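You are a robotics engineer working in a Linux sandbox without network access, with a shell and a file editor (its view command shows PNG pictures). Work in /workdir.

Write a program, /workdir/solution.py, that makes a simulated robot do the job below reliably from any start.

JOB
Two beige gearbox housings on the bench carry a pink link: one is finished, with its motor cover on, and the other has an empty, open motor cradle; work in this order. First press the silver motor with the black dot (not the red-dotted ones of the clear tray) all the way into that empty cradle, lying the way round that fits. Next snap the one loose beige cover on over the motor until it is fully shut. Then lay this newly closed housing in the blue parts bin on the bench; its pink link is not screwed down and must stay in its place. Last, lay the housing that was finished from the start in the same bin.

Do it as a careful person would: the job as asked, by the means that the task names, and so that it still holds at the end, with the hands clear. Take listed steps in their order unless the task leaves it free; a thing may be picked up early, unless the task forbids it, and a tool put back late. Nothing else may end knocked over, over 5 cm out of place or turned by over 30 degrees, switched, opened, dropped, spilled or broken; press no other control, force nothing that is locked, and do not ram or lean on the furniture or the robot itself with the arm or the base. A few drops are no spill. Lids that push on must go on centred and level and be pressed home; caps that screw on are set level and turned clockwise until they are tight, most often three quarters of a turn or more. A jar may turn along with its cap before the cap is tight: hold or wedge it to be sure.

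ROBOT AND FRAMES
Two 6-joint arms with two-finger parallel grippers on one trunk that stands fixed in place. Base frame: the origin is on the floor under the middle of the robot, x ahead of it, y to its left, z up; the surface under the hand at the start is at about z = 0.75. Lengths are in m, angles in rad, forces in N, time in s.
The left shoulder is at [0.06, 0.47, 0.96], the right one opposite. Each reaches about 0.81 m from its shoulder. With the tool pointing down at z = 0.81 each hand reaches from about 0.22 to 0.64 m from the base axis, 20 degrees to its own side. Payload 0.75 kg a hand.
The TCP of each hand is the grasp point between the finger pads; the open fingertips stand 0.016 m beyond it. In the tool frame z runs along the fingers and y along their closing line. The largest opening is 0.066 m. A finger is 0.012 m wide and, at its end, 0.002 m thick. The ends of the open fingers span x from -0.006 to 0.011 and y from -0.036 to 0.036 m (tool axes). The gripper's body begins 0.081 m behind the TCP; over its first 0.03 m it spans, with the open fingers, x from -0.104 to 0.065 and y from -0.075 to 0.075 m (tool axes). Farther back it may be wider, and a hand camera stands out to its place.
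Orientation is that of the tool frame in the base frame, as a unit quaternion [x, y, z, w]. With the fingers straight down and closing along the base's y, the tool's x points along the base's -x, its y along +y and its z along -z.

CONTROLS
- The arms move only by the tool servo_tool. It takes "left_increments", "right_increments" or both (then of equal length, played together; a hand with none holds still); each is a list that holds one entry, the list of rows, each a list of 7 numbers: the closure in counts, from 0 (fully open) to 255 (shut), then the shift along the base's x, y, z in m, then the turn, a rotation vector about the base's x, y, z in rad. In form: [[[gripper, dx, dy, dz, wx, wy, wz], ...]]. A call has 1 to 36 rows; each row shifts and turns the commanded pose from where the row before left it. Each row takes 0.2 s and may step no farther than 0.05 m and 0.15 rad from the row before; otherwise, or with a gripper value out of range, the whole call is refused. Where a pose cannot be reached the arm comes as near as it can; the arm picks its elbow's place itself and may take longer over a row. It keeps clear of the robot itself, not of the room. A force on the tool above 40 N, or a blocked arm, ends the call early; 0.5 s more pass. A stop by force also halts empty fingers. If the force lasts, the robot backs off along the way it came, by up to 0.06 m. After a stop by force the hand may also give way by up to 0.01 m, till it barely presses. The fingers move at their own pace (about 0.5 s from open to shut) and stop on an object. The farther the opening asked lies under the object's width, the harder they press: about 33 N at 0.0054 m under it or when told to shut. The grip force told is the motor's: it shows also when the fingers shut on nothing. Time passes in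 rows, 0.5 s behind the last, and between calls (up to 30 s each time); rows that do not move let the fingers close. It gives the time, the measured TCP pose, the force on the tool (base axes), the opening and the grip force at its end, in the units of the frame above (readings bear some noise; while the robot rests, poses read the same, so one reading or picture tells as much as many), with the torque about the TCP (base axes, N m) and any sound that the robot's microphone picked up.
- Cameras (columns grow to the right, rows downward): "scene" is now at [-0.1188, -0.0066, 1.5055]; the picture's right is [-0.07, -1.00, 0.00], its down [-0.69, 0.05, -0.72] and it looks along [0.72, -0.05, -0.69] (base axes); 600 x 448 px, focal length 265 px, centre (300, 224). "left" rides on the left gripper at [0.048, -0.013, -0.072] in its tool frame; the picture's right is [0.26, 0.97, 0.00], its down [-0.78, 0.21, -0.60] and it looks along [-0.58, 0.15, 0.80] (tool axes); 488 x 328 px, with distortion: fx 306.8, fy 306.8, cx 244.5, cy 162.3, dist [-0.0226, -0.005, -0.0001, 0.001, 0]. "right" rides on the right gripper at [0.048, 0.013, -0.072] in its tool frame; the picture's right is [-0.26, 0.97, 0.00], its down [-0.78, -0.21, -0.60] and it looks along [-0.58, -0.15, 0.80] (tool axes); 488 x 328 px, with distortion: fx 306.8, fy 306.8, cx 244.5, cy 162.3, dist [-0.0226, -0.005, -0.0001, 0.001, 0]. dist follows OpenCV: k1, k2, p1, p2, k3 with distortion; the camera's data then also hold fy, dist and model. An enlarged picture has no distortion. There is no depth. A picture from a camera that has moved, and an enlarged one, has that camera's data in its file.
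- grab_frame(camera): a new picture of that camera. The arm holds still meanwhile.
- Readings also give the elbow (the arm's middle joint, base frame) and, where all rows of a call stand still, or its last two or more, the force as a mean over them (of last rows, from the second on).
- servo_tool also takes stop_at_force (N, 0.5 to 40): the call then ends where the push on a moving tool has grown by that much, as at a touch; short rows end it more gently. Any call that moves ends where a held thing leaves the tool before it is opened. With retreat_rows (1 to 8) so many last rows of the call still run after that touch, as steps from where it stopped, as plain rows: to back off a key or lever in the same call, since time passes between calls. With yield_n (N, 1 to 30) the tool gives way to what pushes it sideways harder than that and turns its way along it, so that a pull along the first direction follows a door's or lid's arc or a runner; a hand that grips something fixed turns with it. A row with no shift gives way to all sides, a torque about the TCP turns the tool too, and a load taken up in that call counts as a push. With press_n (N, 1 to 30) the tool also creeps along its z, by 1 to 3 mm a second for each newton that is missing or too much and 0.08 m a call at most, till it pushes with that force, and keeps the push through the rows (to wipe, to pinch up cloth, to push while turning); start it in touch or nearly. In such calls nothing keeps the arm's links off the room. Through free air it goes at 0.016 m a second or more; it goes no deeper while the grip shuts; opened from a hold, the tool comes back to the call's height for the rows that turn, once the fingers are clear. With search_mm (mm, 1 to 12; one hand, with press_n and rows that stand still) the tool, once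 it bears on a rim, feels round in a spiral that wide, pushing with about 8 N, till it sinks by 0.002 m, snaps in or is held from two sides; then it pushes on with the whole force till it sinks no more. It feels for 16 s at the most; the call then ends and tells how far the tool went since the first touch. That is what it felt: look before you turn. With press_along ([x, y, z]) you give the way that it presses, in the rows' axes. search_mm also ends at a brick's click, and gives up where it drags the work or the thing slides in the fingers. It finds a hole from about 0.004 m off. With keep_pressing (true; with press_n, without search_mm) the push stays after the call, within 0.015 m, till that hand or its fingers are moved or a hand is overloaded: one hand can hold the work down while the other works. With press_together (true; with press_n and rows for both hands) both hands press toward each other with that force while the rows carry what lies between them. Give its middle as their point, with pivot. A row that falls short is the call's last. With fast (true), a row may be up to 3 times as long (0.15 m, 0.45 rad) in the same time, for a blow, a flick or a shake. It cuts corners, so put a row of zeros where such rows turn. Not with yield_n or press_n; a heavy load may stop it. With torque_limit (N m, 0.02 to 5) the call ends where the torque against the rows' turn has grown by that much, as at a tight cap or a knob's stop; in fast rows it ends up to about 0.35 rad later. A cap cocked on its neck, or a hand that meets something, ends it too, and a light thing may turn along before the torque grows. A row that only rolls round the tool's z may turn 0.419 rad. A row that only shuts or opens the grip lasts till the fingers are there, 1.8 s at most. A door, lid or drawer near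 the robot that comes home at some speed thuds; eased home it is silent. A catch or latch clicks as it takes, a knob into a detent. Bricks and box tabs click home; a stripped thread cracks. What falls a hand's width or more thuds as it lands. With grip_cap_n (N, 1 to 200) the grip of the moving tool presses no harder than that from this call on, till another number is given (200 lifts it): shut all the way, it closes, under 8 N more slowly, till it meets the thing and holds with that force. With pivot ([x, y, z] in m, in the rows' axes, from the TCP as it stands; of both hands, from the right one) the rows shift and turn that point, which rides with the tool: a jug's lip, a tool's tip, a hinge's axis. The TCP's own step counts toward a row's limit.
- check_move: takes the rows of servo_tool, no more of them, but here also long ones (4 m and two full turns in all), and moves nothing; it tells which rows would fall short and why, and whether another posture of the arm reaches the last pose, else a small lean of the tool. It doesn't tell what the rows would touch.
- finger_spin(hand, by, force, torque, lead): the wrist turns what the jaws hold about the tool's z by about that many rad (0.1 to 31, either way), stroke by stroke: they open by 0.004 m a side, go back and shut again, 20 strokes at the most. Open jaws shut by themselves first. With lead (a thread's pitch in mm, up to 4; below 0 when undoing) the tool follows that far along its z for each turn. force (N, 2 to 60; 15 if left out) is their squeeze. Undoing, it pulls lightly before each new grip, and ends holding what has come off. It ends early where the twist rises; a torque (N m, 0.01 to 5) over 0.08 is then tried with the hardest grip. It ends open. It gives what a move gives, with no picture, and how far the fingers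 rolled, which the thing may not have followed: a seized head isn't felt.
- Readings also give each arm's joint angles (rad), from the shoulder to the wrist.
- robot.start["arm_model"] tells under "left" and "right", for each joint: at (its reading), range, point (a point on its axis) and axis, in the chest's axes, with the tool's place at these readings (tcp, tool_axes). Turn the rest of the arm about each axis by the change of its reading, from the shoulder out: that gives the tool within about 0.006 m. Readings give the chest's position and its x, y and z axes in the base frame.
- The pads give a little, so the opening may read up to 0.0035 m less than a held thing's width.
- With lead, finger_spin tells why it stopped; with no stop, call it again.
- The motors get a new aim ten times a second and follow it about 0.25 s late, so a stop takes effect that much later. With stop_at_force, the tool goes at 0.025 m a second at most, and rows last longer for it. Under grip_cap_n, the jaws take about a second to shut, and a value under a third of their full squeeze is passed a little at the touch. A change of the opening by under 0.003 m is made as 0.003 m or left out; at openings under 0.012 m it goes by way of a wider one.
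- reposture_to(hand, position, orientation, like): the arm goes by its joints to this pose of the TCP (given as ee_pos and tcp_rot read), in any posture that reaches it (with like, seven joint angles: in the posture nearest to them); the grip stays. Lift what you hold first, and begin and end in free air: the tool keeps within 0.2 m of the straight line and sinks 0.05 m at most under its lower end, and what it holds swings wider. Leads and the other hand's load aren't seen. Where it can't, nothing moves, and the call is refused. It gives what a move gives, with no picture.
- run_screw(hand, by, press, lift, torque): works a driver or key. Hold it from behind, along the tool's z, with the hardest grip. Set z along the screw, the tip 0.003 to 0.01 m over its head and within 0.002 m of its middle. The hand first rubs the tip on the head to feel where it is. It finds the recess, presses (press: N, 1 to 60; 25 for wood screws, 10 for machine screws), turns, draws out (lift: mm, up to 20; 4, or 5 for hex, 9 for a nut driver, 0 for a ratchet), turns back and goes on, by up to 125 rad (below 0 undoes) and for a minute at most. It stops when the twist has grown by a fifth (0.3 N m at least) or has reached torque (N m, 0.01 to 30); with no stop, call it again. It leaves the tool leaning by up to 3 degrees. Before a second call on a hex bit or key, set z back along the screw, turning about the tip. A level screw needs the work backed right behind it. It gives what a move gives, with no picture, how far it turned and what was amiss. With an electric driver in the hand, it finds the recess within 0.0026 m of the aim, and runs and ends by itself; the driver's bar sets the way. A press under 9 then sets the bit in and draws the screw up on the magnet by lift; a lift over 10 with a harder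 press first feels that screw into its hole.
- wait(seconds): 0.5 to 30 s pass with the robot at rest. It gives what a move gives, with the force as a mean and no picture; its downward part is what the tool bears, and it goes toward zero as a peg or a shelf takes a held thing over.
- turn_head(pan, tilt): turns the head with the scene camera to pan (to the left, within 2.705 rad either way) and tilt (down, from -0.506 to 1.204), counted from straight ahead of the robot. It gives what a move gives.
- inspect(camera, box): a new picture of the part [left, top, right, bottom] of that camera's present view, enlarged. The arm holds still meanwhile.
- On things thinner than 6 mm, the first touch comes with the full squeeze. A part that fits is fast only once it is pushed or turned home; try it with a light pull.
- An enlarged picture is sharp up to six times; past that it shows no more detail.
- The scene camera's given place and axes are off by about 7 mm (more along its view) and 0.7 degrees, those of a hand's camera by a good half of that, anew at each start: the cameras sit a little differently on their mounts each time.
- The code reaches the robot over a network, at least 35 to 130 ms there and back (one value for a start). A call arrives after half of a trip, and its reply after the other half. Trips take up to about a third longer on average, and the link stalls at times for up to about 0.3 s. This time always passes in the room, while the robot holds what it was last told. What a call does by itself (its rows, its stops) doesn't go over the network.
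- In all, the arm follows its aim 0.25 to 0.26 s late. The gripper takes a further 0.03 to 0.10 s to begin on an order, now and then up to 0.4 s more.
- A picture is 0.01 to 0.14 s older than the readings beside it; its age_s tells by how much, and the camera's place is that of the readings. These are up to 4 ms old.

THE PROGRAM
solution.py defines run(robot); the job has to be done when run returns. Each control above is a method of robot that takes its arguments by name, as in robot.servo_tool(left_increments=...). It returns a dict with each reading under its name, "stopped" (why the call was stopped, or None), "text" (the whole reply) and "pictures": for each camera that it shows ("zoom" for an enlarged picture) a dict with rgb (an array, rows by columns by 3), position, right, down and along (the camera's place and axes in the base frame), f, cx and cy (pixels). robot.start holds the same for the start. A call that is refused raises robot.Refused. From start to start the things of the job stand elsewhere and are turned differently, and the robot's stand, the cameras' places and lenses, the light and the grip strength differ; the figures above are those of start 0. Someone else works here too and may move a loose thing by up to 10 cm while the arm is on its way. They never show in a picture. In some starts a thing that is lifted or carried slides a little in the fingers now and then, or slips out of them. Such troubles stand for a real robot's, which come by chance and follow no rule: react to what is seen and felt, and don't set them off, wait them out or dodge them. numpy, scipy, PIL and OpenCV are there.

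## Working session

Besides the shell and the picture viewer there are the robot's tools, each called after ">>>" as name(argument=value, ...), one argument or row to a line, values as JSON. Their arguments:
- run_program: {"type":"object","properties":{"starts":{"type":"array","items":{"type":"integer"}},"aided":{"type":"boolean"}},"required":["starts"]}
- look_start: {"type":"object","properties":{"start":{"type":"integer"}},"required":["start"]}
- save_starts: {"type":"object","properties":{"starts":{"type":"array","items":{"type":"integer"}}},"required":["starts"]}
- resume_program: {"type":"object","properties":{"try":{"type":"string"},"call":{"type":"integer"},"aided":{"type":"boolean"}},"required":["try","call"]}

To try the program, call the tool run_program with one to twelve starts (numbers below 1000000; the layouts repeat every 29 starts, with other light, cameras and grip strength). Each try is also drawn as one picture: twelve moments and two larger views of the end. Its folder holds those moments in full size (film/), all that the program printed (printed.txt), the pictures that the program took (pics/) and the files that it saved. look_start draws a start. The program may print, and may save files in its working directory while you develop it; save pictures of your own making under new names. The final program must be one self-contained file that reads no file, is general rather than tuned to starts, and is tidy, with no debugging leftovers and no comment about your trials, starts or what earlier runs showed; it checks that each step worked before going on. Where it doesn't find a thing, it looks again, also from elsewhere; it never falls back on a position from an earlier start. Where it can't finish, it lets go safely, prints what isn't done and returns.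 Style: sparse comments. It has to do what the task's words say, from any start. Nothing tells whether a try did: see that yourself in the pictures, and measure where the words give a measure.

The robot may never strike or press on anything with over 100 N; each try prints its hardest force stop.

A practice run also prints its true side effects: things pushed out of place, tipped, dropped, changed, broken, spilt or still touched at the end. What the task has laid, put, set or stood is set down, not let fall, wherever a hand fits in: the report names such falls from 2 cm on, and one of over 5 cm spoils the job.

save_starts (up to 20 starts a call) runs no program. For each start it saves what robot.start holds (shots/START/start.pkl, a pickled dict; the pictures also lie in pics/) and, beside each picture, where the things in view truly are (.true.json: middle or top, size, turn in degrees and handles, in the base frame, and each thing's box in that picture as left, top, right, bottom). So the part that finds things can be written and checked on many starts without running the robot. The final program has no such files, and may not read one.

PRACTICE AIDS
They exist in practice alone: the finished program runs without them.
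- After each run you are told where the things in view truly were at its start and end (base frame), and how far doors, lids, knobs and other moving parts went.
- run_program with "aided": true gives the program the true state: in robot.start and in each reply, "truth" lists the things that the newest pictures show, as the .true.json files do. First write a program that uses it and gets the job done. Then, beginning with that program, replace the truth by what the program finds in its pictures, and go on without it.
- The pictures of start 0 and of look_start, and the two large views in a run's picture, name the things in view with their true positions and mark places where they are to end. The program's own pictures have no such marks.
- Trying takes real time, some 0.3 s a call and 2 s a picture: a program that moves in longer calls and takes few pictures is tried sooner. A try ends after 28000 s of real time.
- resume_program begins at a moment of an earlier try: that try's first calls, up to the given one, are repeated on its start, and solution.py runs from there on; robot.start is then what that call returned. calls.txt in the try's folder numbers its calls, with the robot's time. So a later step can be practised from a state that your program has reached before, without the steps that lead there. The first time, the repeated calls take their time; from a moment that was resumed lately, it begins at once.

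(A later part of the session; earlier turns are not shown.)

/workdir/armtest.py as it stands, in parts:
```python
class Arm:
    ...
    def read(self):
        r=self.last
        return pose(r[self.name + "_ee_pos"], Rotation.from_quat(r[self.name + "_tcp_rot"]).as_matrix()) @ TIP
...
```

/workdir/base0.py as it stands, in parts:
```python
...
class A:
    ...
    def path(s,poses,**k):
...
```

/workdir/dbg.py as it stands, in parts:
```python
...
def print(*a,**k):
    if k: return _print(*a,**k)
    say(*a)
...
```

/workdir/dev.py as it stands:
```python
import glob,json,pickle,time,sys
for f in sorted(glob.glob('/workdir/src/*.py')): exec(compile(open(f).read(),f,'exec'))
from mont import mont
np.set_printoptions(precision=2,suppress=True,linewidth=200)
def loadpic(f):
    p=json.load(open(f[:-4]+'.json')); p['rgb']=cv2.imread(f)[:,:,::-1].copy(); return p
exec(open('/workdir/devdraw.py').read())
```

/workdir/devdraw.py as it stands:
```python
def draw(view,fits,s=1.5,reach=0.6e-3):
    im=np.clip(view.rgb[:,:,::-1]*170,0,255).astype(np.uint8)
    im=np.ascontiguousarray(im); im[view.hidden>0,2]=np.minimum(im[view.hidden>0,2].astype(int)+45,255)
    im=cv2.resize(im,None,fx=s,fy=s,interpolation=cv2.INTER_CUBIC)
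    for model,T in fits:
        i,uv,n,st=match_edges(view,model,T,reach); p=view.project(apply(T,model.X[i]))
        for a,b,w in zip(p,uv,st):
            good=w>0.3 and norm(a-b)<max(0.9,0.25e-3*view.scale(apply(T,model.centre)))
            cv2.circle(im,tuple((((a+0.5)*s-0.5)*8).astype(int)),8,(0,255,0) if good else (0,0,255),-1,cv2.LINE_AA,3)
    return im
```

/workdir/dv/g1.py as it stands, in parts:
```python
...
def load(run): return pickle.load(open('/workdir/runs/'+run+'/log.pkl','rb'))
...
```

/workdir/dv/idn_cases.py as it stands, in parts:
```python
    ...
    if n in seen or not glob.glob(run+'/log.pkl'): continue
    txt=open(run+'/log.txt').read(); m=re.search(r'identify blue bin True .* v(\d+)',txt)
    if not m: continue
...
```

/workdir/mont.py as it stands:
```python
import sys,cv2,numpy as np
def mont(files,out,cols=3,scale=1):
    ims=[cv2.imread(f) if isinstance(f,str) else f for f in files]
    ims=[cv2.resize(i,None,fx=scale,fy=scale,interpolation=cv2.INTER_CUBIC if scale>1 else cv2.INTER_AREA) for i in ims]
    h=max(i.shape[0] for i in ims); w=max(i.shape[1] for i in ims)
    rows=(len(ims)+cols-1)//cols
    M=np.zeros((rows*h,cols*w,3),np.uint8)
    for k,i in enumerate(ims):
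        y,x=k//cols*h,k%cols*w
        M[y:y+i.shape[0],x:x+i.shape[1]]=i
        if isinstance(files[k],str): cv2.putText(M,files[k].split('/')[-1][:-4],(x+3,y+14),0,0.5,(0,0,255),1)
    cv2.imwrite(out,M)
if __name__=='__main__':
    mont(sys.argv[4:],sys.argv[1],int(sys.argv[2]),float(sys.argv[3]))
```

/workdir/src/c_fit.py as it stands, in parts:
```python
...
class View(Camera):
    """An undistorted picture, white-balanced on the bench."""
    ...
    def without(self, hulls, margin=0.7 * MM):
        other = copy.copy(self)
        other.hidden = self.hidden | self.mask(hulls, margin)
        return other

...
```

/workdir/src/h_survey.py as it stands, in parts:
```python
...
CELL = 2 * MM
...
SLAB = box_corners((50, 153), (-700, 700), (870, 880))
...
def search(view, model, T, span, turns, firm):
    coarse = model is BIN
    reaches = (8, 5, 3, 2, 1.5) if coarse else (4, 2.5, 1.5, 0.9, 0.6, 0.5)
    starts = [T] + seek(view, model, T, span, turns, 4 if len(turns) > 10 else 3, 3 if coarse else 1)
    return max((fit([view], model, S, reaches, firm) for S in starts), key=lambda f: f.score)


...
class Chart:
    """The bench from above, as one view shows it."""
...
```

View /workdir/shots/25/pics/000_scene.png

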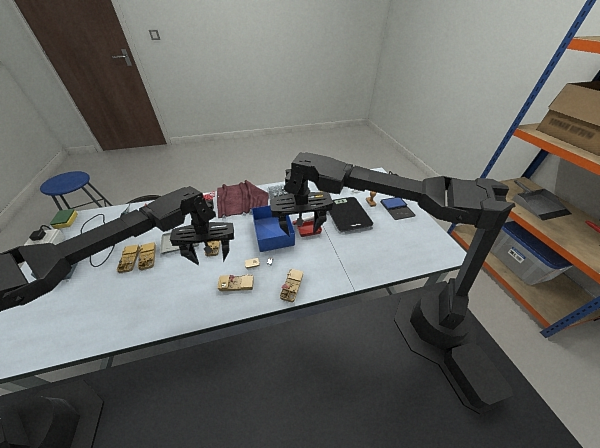

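```bash
cd /workdir && cat show.py; cat dbg.py; ls runs | tail -70 | tr '\n' ' '; ls runs/043_start83/pics | head -20; cat dv/cand.py | head -30
```

```text
import sys; sys.path.insert(0,'/workdir')
from dev import *
import glob as G
run=sorted(G.glob('/workdir/runs/*_start'+sys.argv[1]))[-1] if '_' not in sys.argv[1] else '/workdir/runs/'+sys.argv[1]
L=pickle.load(open(run+'/log.pkl','rb')); ims=[]; raw='raw' in sys.argv; a=[x for x in sys.argv[2:] if x!='raw']; s=float(a[0])
for k in a[1:]:
  for n in (range(int(k.split('-')[0]),int(k.split('-')[1])+1) if '-' in k else [int(k)]):
    r=L['views'][n]; v=View(r,r['T'],r['white']); fits=[]
    for name,(T,sc,c,h) in r['fits'].items():
        if name in globals() and not raw: fits.append((globals()[name],T)); v.hidden=np.unpackbits(h)[:v.hidden.size].reshape(v.hidden.shape) if len(fits)==1 else v.hidden&np.unpackbits(h)[:v.hidden.size].reshape(v.hidden.shape)
    im=draw(v,fits,s); cv2.putText(im,str(n),(4,18),0,0.6,(0,255,255),2); ims.append(im)
mont(ims,'/workdir/v/a.png',min(len(ims),max(1,int(1600/ims[0].shape[1]))),1)


# dev hooks
import pickle as _pk, time as _tm, traceback as _tb
np.set_printoptions(precision=2,suppress=True,linewidth=200)
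_LOG={'views':[],'calls':[]}; _t0=_tm.time(); _lines=open('log.txt','w'); _rig=[None]
def say(*a):
    print('%6.1f'%(_rig[0].reading['time'] if _rig[0] else 0),*a,file=_lines,flush=True)
_print=print
def print(*a,**k):
    if k: return _print(*a,**k)
    say(*a)
def _ps(T): return '(%.1f %.1f %.1f | %.1f t%.1f)'%(*(T[:3,3]*1e3),np.degrees(yaw_of(T)),np.degrees(min(tilt_of(T),np.pi-tilt_of(T))))
_MN={id(v):k for k,v in list(globals().items()) if isinstance(v,Model)}
_vi=View.__init__
def _vinit(self,*a,**k):
    _vi(self,*a,**k); self.rec={'rgb':a[0]['rgb'],'f':self.f,'cx':self.c[0]+.5,'cy':self.c[1]+.5,'T':self.T,'white':self.white,'fits':{},'n':len(_LOG['views']),'t':_rig[0].reading['time']}; _LOG['views'].append(self.rec)
View.__init__=_vinit
_fit=fit
def fit(views,model,T,*a,**k):
    F=_fit(views,model,T,*a,**k); n=_MN.get(id(model),'tips'); r=views[0].rec['fits']
    if n not in r or F.score>r[n][1]: r[n]=(F.T,F.score,F.count,np.packbits(views[0].hidden>0))
    return F
_call=Rig.call
def _c(self,control,**k):
    _rig[0]=self; r=_call(self,control,**k)
    _LOG['calls'].append((control,{a:b for a,b in k.items()},{a:b for a,b in r.items() if a not in('pictures','truth')},[a.aim for a in self.arms]))
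    if r.get('stopped') or 'sound' in r.get('text','') or 'heard' in r.get('text',''): say('!!',r.get('stopped'),[l for l in r['text'].split('\n') if 'sound' in l or 'heard' in l])
    return r
Rig.call=_c
_ri=Rig.__init__
def _r(self,robot): self.reading=robot.start; _rig[0]=self; _ri(self,robot)
Rig.__init__=_r
def _wrap(cls,name,show):
    f=getattr(cls,name)
    def g(self,*a,**k):
        t=_tm.process_time()
        try: r=f(self,*a,**k)
        except Trouble as e: say(name,'TROUBLE',e,_last()); raise
        s=show(self,r,*a,**k)
        if s is not None: say(name,s,'cpu %.1f'%(_tm.process_time()-t) if _tm.process_time()-t>2 else '')
        return r
    g.__name__=name; setattr(cls,name,g)
def _last():
    v=_LOG['views'][-1]; return 'v%d '%v['n']+' '.join('%s %.2f/%d'%(k,x[1],x[2]) for k,x in v['fits'].items())
def _pl(p): return 'none' if p is None else '%s cost %.1f tilt %.0f mk %d w%.0f -> %s'%(p.arm.name,p.cost,np.degrees(np.arcsin(p.grip.G[2,0])),p.grip.makeshift,p.grip.width*1e3,_ps(p.goal))
_wrap(Scout,'identify',lambda s,r,t,*a:f'{t.name} {r} {_ps(t.T) if r else ""} {_last()}')
_wrap(Scout,'glance',lambda s,r,t:f'{_ps(r)} {_last()}')
_wrap(Hands,'sight',lambda s,r,arm,t,*a,**k:f'{arm.name} {t.name[:8]} {_ps(r)} {_last()}')
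_wrap(Hands,'true_up',lambda s,r,arm:f'{arm.name} {np.degrees(arm.error[:6])} {arm.error[6:]*1e3}')
_wrap(Hands,'route',lambda s,r,t,*a:f'{t.name[:8]} {_pl(r[0])} last={r[1]}')
_wrap(Hands,'detour',lambda s,r,t,*a:f'{t.name[:8]} {_pl(r)}')
_wrap(Hands,'take',lambda s,r,t,*a:f'{t.name[:8]} width {r[0].arm.sense("width")} hold {_ps(r[0].arm.hold)}')
_wrap(Hands,'feel',lambda s,r,arm,*a:f'{(arm.hold-arm.grip.G)[:3,3]*1e3} {np.degrees(rotvec(arm.hold@inv(arm.grip.G)))} {_last()}')
def _off(o): return '%s %s'%((o[:3,3]/MM).round(1),np.degrees(rotvec(o)).round(1))
_wrap(Job,'gauge',lambda s,r,arm,*a:f'{_off(r)} H{_ps(s.fresh.T)} {_last()}')
_wrap(Job,'leave',lambda s,r,arm:f'{arm.sense("width")}')
_wrap(Job,'line_up',lambda s,r,arm,w,*a:f'wanted {_off(w)}')
_wrap(Job,'examine',lambda s,r,p:f'{p.name} {r[0].name} {_off(r[2])} snapped={s.rig.snapped} {_last()}')
_wrap(Arm,'bear_on',lambda s,r,H,f:f'{f} {(inv(H)@s.now())[:3,3]*1e3} {s.sense("mean force")}')
_wrap(Hands,'lay',lambda s,r,arm,g,**k:f'{arm.name} {_ps(g)}')
_wrap(Job,'slide_bin',lambda s,r,g:f'{_ps(g)} -> {_ps(s.bin.T)}')
for _n in ('retake','recover','seat_motor','snap_cover','fetch_bin','stow_fresh','stow_finished','return_bin'): _wrap(Job,_n,lambda s,r,*a:'DONE')
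_run=run
def run(robot):
    try: _run(robot)
    except Exception: say(_tb.format_exc()); _print('EXC',_tb.format_exc().strip().split('\n')[-1])
    finally: _pk.dump(_LOG,open('log.pkl','wb'))
_wrap(Job,'draw_out',lambda s,r,arm:f'{r} {_last()}')
_lv0=Job.leave
def _leave0(self,arm):
    half=arm.sense("width")/MM/2+2.3
    tips=apply(inv(self.fresh.T)@arm.now(),box_corners((-5,5),(-half,half),[0]))
    if arm.load is self.motor: say('tips %.1f %.1f z %.1f'%(tips[:,2].min()*1e3,np.abs(tips[:,0]).max()*1e3,arm.now()[2,3]*1e3))
    _lv0(self,arm)
Job.leave=_leave0
_wrap(Arm,'let_go',lambda s,r,w:f'{s.sense("width")} z {s.now()[2,3]*1e3:.1f}')
022_start21 023_start1 023_start21 024_start1 024_start3 025_start1 025_start3 026_start3 027_start1 027_start3 028_start1 028_start14 028_start3 028_start5 029_start1 029_start14 029_start37 029_start51 030_start14 030_start37 031_start14 031_start3 031_start37 031_start5 032_start14 032_start3 032_start37 032_start5 033_start60 033_start62 033_start64 033_start66 034_start14 034_start3 034_start5 034_start66 035_start58 035_start59 035_start67 035_start68 035_start69 035_start70 036_start69 036_start70 037_start69 037_start70 037_start71 037_start73 037_start74 037_start75 038_start74 038_start75 038_start76 038_start77 038_start78 038_start80 039_start81 039_start82 040_start81 040_start83 040_start84 040_start85 040_start86 040_start87 043_start1001 043_start1007 043_start1023 043_start1025 043_start1030 043_start83 000_left.json
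000_left.png
000_right.json
000_right.png
000_scene.json
000_scene.png
001_right.json
001_right.png
002_zoom.json
002_zoom.png
003_left.json
003_left.png
004_zoom.json
004_zoom.png
009_scene.json
009_scene.png
010_zoom.json
010_zoom.png
011_zoom.json
011_zoom.png
import sys; sys.path.insert(0,'/workdir')
from dev import *
import collections
res=collections.defaultdict(list)
for d in sorted(glob.glob('/workdir/shots/*'),key=lambda s:int(s.split('/')[-1])):
    n=int(d.split('/')[-1]); p=loadpic(d+'/pics/000_scene.png'); v=View(p).without([SLAB]); tr=json.load(open(d+'/pics/000_scene.true.json'))['things']
    get=lambda name:[t for t in tr if t['name']==name and 'centre' in t and (name!='motor cover' or t['centre'][2]<0.76)]
    hulls=[]
    for name,model in (('pin bin',BIN),('housing with a loose link',HOUSING_OPEN),('closed motor housing',HOUSING_SHUT),('motor cover',COVER),('black-dotted motor',MOTOR)):
        t=get(name)
        if not t: continue
        t=t[0]; c=np.array(t['centre'])
        P=Chart(v.without(hulls,2*MM)).places(model)
        ds=[norm((q-c)[:2]) for q in P]; ok=[i for i,x in enumerate(ds) if x<(0.06 if model is BIN else 0.05 if 'hous' in name else 0.035)]
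        res[name].append((n,ok[0] if ok else -1,len(P)))
        T=lying(c[0],c[1],np.radians(t['yaw'])); 
        # the camera's error: shift the hull to the picture's box
        l,tp,r,b=t['box']; uv=v.project(apply(T,model.hull)); mid=(uv.min(0)+uv.max(0))/2
        sh=v.on_level(np.array([l+r,tp+b])/2,0.76)-v.on_level(mid,0.76)
        hulls.append(apply(shifted(T,sh if norm(sh)<0.025 else 0*sh),model.hull))
for k,r in res.items(): print(k,len(r),'missed',[n for n,i,_ in r if i<0],'ranks',collections.Counter(i for _,i,_ in r).most_common(),'mean n %.1f'%np.mean([x[2] for x in r]))
```

```bash
cd /workdir && cat src/e_arm.py
```

```text
# ---------------------------------------------------------------- arms

OPEN = 66 * MM
TRAVEL = BENCH + 0.11
JOINT_FRICTION = np.array([0.0028, 0.022, 0.009, 0.0015, 0.003, 0.005])
STIFFNESS = np.array([200, 200, 220, 50, 50, 50])
PRELOAD = np.array([0.001, 0.013, 0.003, 0, 0, 0])
SHOULDER, WRIST_JOINTS = np.eye(6)[1], np.arange(6) > 2
WRIST_SLACK = np.array([0, 0, 0, 0.003, 0.007, 0])
CREEP = np.array([0.001, 0.0025, 0.0015, 0.004, 0.004, 0.005])
ERROR_SPREAD = np.array([0.02, 0.012, 0.015, 0.05, 0.05, 0.05, 0.015, 0.015, 0.002])


def fewest_joints(A, wanted):
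    """Solves A x = wanted nearly enough, with as few of the three unknowns as will do."""
    for count in range(4):
        options = [np.linalg.lstsq(A * np.isin(range(3), used), wanted, rcond=1e-3)[0].round(6)
                   for used in itertools.combinations(range(3), count)]
        x = min(options, key=lambda x: norm(A @ x - wanted))
        if np.abs(A @ x - wanted).max() < 0.7:
            break
    return x


class Arm:
    """Poses are those of the point between the fingertips, corrected for the joints' offsets as far as learnt."""

    def __init__(self, rig, name):
        self.rig, self.name, self.side = rig, name, SIDE[name]
        self.error, self.sightings = np.zeros(9), []
        self.closure, self.load, self.hold, self.grip = 0, None, None, None
        self.aim = pose(self.now()[:3, 3], DOWN)
        self.lead = np.column_stack([np.zeros(6), JOINT_FRICTION])
        self.doubt = np.array([np.diag([0.01, 0.15 * b]) ** 2 for b in JOINT_FRICTION])
        self.lens = self.mount = self.white = None

    def sense(self, what):
        return self.rig.reading[f"{self.name}_{what}"]

    def reported(self):
        return pose(self.sense("ee_pos"), Rotation.from_quat(self.sense("tcp_rot")).as_matrix()) @ TIP

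    def joints(self):
        q = np.delete(self.sense("joint angles"), 2)
        J = jacobian(q, self.side)
        return q + J.T @ np.linalg.solve(J @ J.T + 0.3 * np.eye(3), (self.reported() - forward(q, self.side))[:3, 3])

    def at(self, q, error):
        return shifted(forward(q + error[:6], self.side), error[6:])

    def now(self):
        return self.at(self.joints(), self.error)

    def solve(self, T):
        return inverse(shifted(T, -self.error[6:]), self.side) - self.error[:6]

    def play(self, aims, **options):
        rows = []
        for T in aims:
            A, B = self.aim @ inv(TIP), T @ inv(TIP)
            step = np.r_[(B - A)[:3, 3], rotvec(B[:3, :3] @ A[:3, :3].T)]
            n = int(max(norm(step[:3]) / 0.049, norm(step[3:]) / 0.148)) + 1
            rows += [[self.closure, *map(float, step / n)]] * n
            self.aim = T
        for i in range(0, len(rows), 36):
            reply = self.rig.call("servo_tool", **{self.name + "_increments": [rows[i:i + 36]]}, **options)
            if reply["stopped"]:
                self.aim = self.reported()
                raise (Overload if "force" in reply["stopped"] else Trouble)(f"the {self.name} arm stopped: {reply['stopped']}")

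    def follow(self, poses, free=True):
        """Each joint's command leads it by its sag and friction, both learnt from the moves through free air."""
        start = q = self.joints()
        way, aims = np.zeros(6), []
        for T in poses:
            goal = np.clip(self.solve(T), LOWEST + [0, 0, ELBOW_BEND + 0.12, 0, 0, 0], HIGHEST)
            way = np.where(np.abs(goal - q) > 4e-4, np.sign(goal - q), way)
            q = goal
            aims.append(q + self.lead[:, 0] + way * self.lead[:, 1])
        self.play([forward(a, self.side) for a in aims + aims[-1:] + [q + self.lead[:, 0]]])
        reached = self.joints()
        self.doubt[:, 0, 0] += (0.015 * norm((reached - start)[1:])) ** 2 + 0.0003 ** 2
        for j in np.flatnonzero(WRIST_JOINTS | (way != 0) & (np.abs(reached - start) > 0.01)) if free else ():
            h = np.array([1, way[j]])
            gain = self.doubt[j] @ h / (h @ self.doubt[j] @ h + 0.0018 ** 2)
            self.lead[j] += gain * np.clip(aims[-1][j] - reached[j] - h @ self.lead[j], -0.02, 0.02)
            self.doubt[j] -= np.outer(gain, h @ self.doubt[j])

    def line(self, A, B, pace):
        """Poses from A to B: the tip goes straight, the hand turns as its joints do, eased in and out."""
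        qa, qb = self.solve(A), self.solve(B)
        swing = np.abs(qb - qa).max()
        n = max(1, int(np.ceil(1.3 * max(apart(A, B)[0] / pace, swing / (4 * pace)) - 0.2)))
        t = np.arange(1, n) / n
        return [pose(A[:3, 3] + s * (B - A)[:3, 3],
                     (blend(A, B, s) if swing < 0.6 else self.at(qa + s * (qb - qa), self.error))[:3, :3])
                for s in t - 0.3 * np.sin(2 * np.pi * t) / (2 * np.pi)] + [B]

    def move(self, *goals, pace=0.03, within=None, free=True):
        stops = [self.now(), *goals]
        self.follow([T for A, B in zip(stops, stops[1:]) for T in self.line(A, B, pace)], free)
        if within is not None:
            self.settle(goals[-1], within)

    def urge(self, change, rows=1):
        command = inverse(self.aim, self.side)
        self.play([forward(command + change * min(k / rows, 1), self.side) for k in range(1, rows + 2)])

    def sinking(self):
        """The tip's way for each unit of depth when the shoulder alone lowers it."""
        way = jacobian(self.joints(), self.side)[:, 1]
        return way / -way[2]

    def sink(self, depth):
        """Lowers the tip by the shoulder alone, which keeps its way straight; gives up at a light push."""
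        level, lever = self.now()[2, 3] - depth, -jacobian(self.joints(), self.side)[2, 1]
        self.urge(SHOULDER * (PRELOAD + max(0, depth - 2 * MM) / lever), 3)
        for _ in range(14):
            if self.now()[2, 3] < level + 0.5 * MM:
                break
            self.urge(SHOULDER * 0.8 * MM / lever)
        self.urge(-SHOULDER * PRELOAD)

    def swung(self, T, shift):
        """The pose that the wrist alone makes of T to shift the tip sideways."""
        lever = T[:3, :3] @ (TIP[:3, 3] + UP * WRIST)
        axis = np.cross(UP, shift) / lever[2]
        return pose(T[:3, 3] + (rot(axis) - np.eye(3)) @ lever, rot(axis) @ T[:3, :3])

    def sweep(self, shifts):
        """One unbroken move through the given shifts of the tip: sideways by the wrist, downward by the shoulder."""
        here, sinking, lever = self.now(), self.sinking(), -jacobian(self.joints(), self.side)[2, 1]
        start, aims, depth = inverse(self.aim, self.side), [], 0
        for shift in shifts:
            depth = max(depth, (self.swung(here, shift) - here)[2, 3] - shift[2])
            command = inverse(self.swung(self.aim, shift - depth * sinking), self.side)
            command += np.clip(command - start, -WRIST_SLACK, WRIST_SLACK)
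            command[1] += depth / lever + PRELOAD[1] * min(1, 0.7 + depth / MM)
            aims.append(forward(command, self.side))
        self.play(aims + aims[-1:])
        self.urge(-PRELOAD * SHOULDER)

    def settle(self, goal, within):
        """Creeps to within the given distances along the goal's axes: a joint that is off is urged till it gives."""
        within = np.broadcast_to(within, 3)
        way, slack = np.zeros(6), 1
        for _ in range(28):
            q, miss = self.joints(), (goal - self.now())[:3, 3]
            step = self.solve(goal) - q
            lag = inverse(self.aim, self.side) - q - self.lead[:, 0]
            if norm(miss) > 0.025 or np.abs(step).max() > 0.25 or np.abs(lag).max() > 0.06:
                break
            step[3:] *= np.abs(step[3:]) > slack * (0.01 + 6 * within.min())
            if np.all(np.abs(miss @ goal[:3, :3]) < slack * within) and not step[3:].any():
                if not way.any():
                    return
                self.urge(-way * PRELOAD)
                way, slack = np.zeros(6), 1.6
                continue
            J = goal[:3, :3].T @ jacobian(q, self.side) / within[:, None]
            step[:3] = fewest_joints(J[:, :3], miss @ goal[:3, :3] / within - J[:, 3:] @ step[3:])
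            change, way, slack = np.sign(step) - way, np.sign(step), 1
            try:
                self.urge(np.where(change, change * PRELOAD + 0.8 * step, way * CREEP))
            except Overload:
                if q[2] > ELBOW_BEND + 0.7:  # only with the elbow nearly stretched does friction read as an overload
                    raise
                way = np.zeros(6)
        self.follow([self.now()], free=False)
        if apart(self.now(), goal)[0] > within.max() + 3 * MM:
            raise Trouble(f"the {self.name} hand does not get to its place")

    def bear_on(self, goal, force):
        """Aims at goal, and beyond it by as much as the joints give under a downward force."""
        q = self.solve(goal)
        way = np.sign(q - self.solve(raised(goal, 0.01))) * [0, 1, 0.5, 0, 0, 0]
        give = -force * jacobian(q, self.side)[2] / STIFFNESS
        self.play([blend(self.aim, forward(q + self.lead[:, 0] + way * self.lead[:, 1] + give, self.side), t) for t in (0.5, 1, 1, 1)])

    def travel(self, goal, within=None):
        here = self.now()
        shift, turn = apart(here, goal)
        near = shift < 0.05 and turn < 0.3 and min(here[2, 3], goal[2, 3]) > BENCH + 0.028
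        via = [raised(T, TRAVEL - T[2, 3]) for T in (here, goal) if T[2, 3] < TRAVEL - 0.01 and not near]
        self.move(*via, goal, pace=0.036, within=within)

    def park(self):
        home = pose((0.3, -0.47 * self.side, BENCH + 0.16), rz(0.8 * self.side) @ DOWN)
        if apart(self.now(), home)[0] > 0.05:
            self.travel(home)

    def spread(self, width):
        self.closure = int(np.clip(round(255 * (1 - width / OPEN)), 0, 255))

    def grasp(self, thing, grip):
        closure, self.closure, self.grip = self.closure, 255, grip
        self.play([self.aim] * 4, grip_cap_n=thing.force)
        if not self.filled():
            self.let_go(OPEN * (1 - closure / 255))
            raise Trouble(f"the fingers missed the {thing.name}")
        self.load, self.hold = thing, inv(thing.T) @ self.now()

    def filled(self):
        return max(self.grip.width - 4.5 * MM, 1 * MM) < self.sense("width") < self.grip.width + 2 * MM

    def let_go(self, width):
        self.spread(width)
        self.load = self.hold = None
        self.play([self.aim] * 2)

    def lower_and_open(self):
        """Goes straight down until the load rests on something, and lets go."""
        if self.load:
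            drop = (self.now() @ inv(self.hold))[2, 3] - BENCH
            with contextlib.suppress(Trouble):
                self.play([raised(self.aim, -drop - 4 * MM)], stop_at_force=15)
            self.let_go(self.grip.release)

    def eye(self, T):
        """What the hand's camera would cover with the hand at T."""
        return Camera(T @ self.mount, *self.lens)

    def look(self, points=None, margin=6 * MM):
        """An enlarged picture round the given points, with the fingers masked."""
        here = self.now()
        picture = self.rig.enlarged(self.name, self.eye(here), points, margin, 3)
        view = View(picture, here @ self.mount, self.white)
        return view.without([apply(here, X) for X in finger_hulls(self.sense("width"))])

    def calibrate(self):
        """Finds the camera's true place from the fingertips in its picture."""
        view = View(self.rig.robot.grab_frame(camera=self.name)["pictures"][self.name])
        self.lens, self.mount, self.white = (view.f, view.c, view.size), inv(self.reported()) @ view.T, view.white
        for turn in (0.7, 0.7, -2.1, 0):
            here, view = self.now(), self.look()
            view.hidden[:] = 0
            model = fingertip_model(self.sense("width"))
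            best = max((fit([view], model, here @ pose(np.array(d) * MM), (7, 5, 3, 2, 1, 0.6, 0.5),
                            (10, 10, 10, 0.006, 0.006, 0.006), here)
                        for d in itertools.product((-8, 0, 8), (-5, 5), (-8, 0, 8))), key=lambda f: f.score)
            if best.score > 0.8:
                self.mount = inv(best.T) @ view.T
                return
            self.move(pose(here[:3, 3], rz(-turn * self.side) @ here[:3, :3]))
        raise Trouble(f"the {self.name} camera does not show the fingertips clearly")

    def learn(self, T, level, before, trust=1.0):
        """Refits the offsets to a thing seen at T that lies flat at a known level, and returns its corrected pose.

        before: the number of an earlier sighting of it in the same place, or its pose in the scene camera."""
        relative = inv(self.now()) @ T
        self.sightings.append((self.joints(), relative, level, before, trust))

        def misfit(error):
            places = [self.at(q, error) @ C for q, C, *_ in self.sightings]
            rows = [error / ERROR_SPREAD]
            for S, (_, _, z, other, weight) in zip(places, self.sightings):
                rows.append(weight * np.r_[(S[2, 3] - z) / MM, S[:2, 2] / 0.008])
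                if other is not None:
                    other, spread = (places[other], 1) if isinstance(other, int) else (other, 5)
                    rows.append(weight / spread * np.r_[(S - other)[:2, 3] / MM, wrap(yaw_of(S) - yaw_of(other)) / 0.005])
            return np.concatenate(rows)

        self.error = least_squares(misfit, self.error, x_scale=ERROR_SPREAD, loss="soft_l1", f_scale=1.5, ftol=1e-4).x
        return self.now() @ relative


class Rig:
    def __init__(self, robot):
        self.robot, self.reading, self.snapped = robot, robot.start, False
        self.arms = [Arm(self, name) for name in SIDE]

    def call(self, control, **arguments):
        try:
            self.reading = getattr(self.robot, control)(**arguments)
        except self.robot.Refused as refusal:
            raise Trouble(f"{control} was refused: {refusal}")
        self.snapped |= "snap" in str(self.reading.get("heard"))
        return self.reading

    def enlarged(self, name, camera, points, margin, most):
        size = camera.size
        box = np.r_[0, 0, size]
        if points is not None:
            uv = np.clip(camera.project(points), 0, size)
            low, high = uv.min(0), uv.max(0)
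            part = ((high - low + 2 * margin * camera.scale(points.mean(0))) / size).max()
            half = size * np.clip(part, 1 / most, 1) / 2
            middle = np.clip((low + high) / 2, half, size - half)
            box = np.r_[middle - half, middle + half]
        return self.robot.inspect(camera=name, box=box.round().astype(int).tolist())["pictures"]["zoom"]
```

```bash
cd /workdir && cat > dv/charts.py <<'E'
import sys; sys.path.insert(0,'/workdir')
from dev import *
import re
out={}
for d in sorted(glob.glob('/workdir/runs/*_start*'),reverse=True):
    s=int(d.split('start')[1]); l=s%29
    if l in out: continue
    try: L=pickle.load(open(d+'/log.pkl','rb')); txt=open(d+'/log.txt').read()
    except Exception: continue
    m=re.search(r'identify blue bin True.* v(\d+) ',txt)
    if not m: continue
    r=L['views'][int(m.group(1))-1]; 
    out[l]=({k:r[k] for k in ('rgb','f','cx','cy','T','white')},s)
print({l:v[1] for l,v in sorted(out.items())})
pickle.dump(out,open('/workdir/dv/charts.pkl','wb'))
ims=[]
for l,(r,s) in sorted(out.items()):
    c=Chart(View(r,r['T'],r['white']).without([SLAB]))
    im=np.dstack([c.grey*2]*3).astype(np.uint8); im[c.odd]=(255,80,80); im[~c.seen]=(0,0,120)
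    im=np.ascontiguousarray(im[::-1,::-1][130:]); cv2.putText(im,str(l),(4,18),0,0.6,(0,255,255),2)
    for x in (0.25,0.41):
        for y in (-0.35,0,0.35): cv2.circle(im,(int(im.shape[1]-1-(y+0.5)/CELL),int(im.shape[0]-1-(x-0.14)/CELL)),3,(0,255,0),-1)
    ims.append(im)
mont(ims,'/workdir/v/a.png',3,1)
E
python3 dv/charts.py
```

```text
{0: 87, 1: 59, 2: 60, 3: 3, 4: 62, 5: 5, 6: 64, 8: 1023, 9: 67, 10: 1025, 11: 69, 12: 70, 13: 71, 14: 14, 15: 1030, 16: 74, 17: 75, 18: 76, 19: 77, 20: 78, 21: 1007, 22: 80, 23: 81, 24: 82, 25: 83, 26: 84, 27: 85, 28: 86}
```

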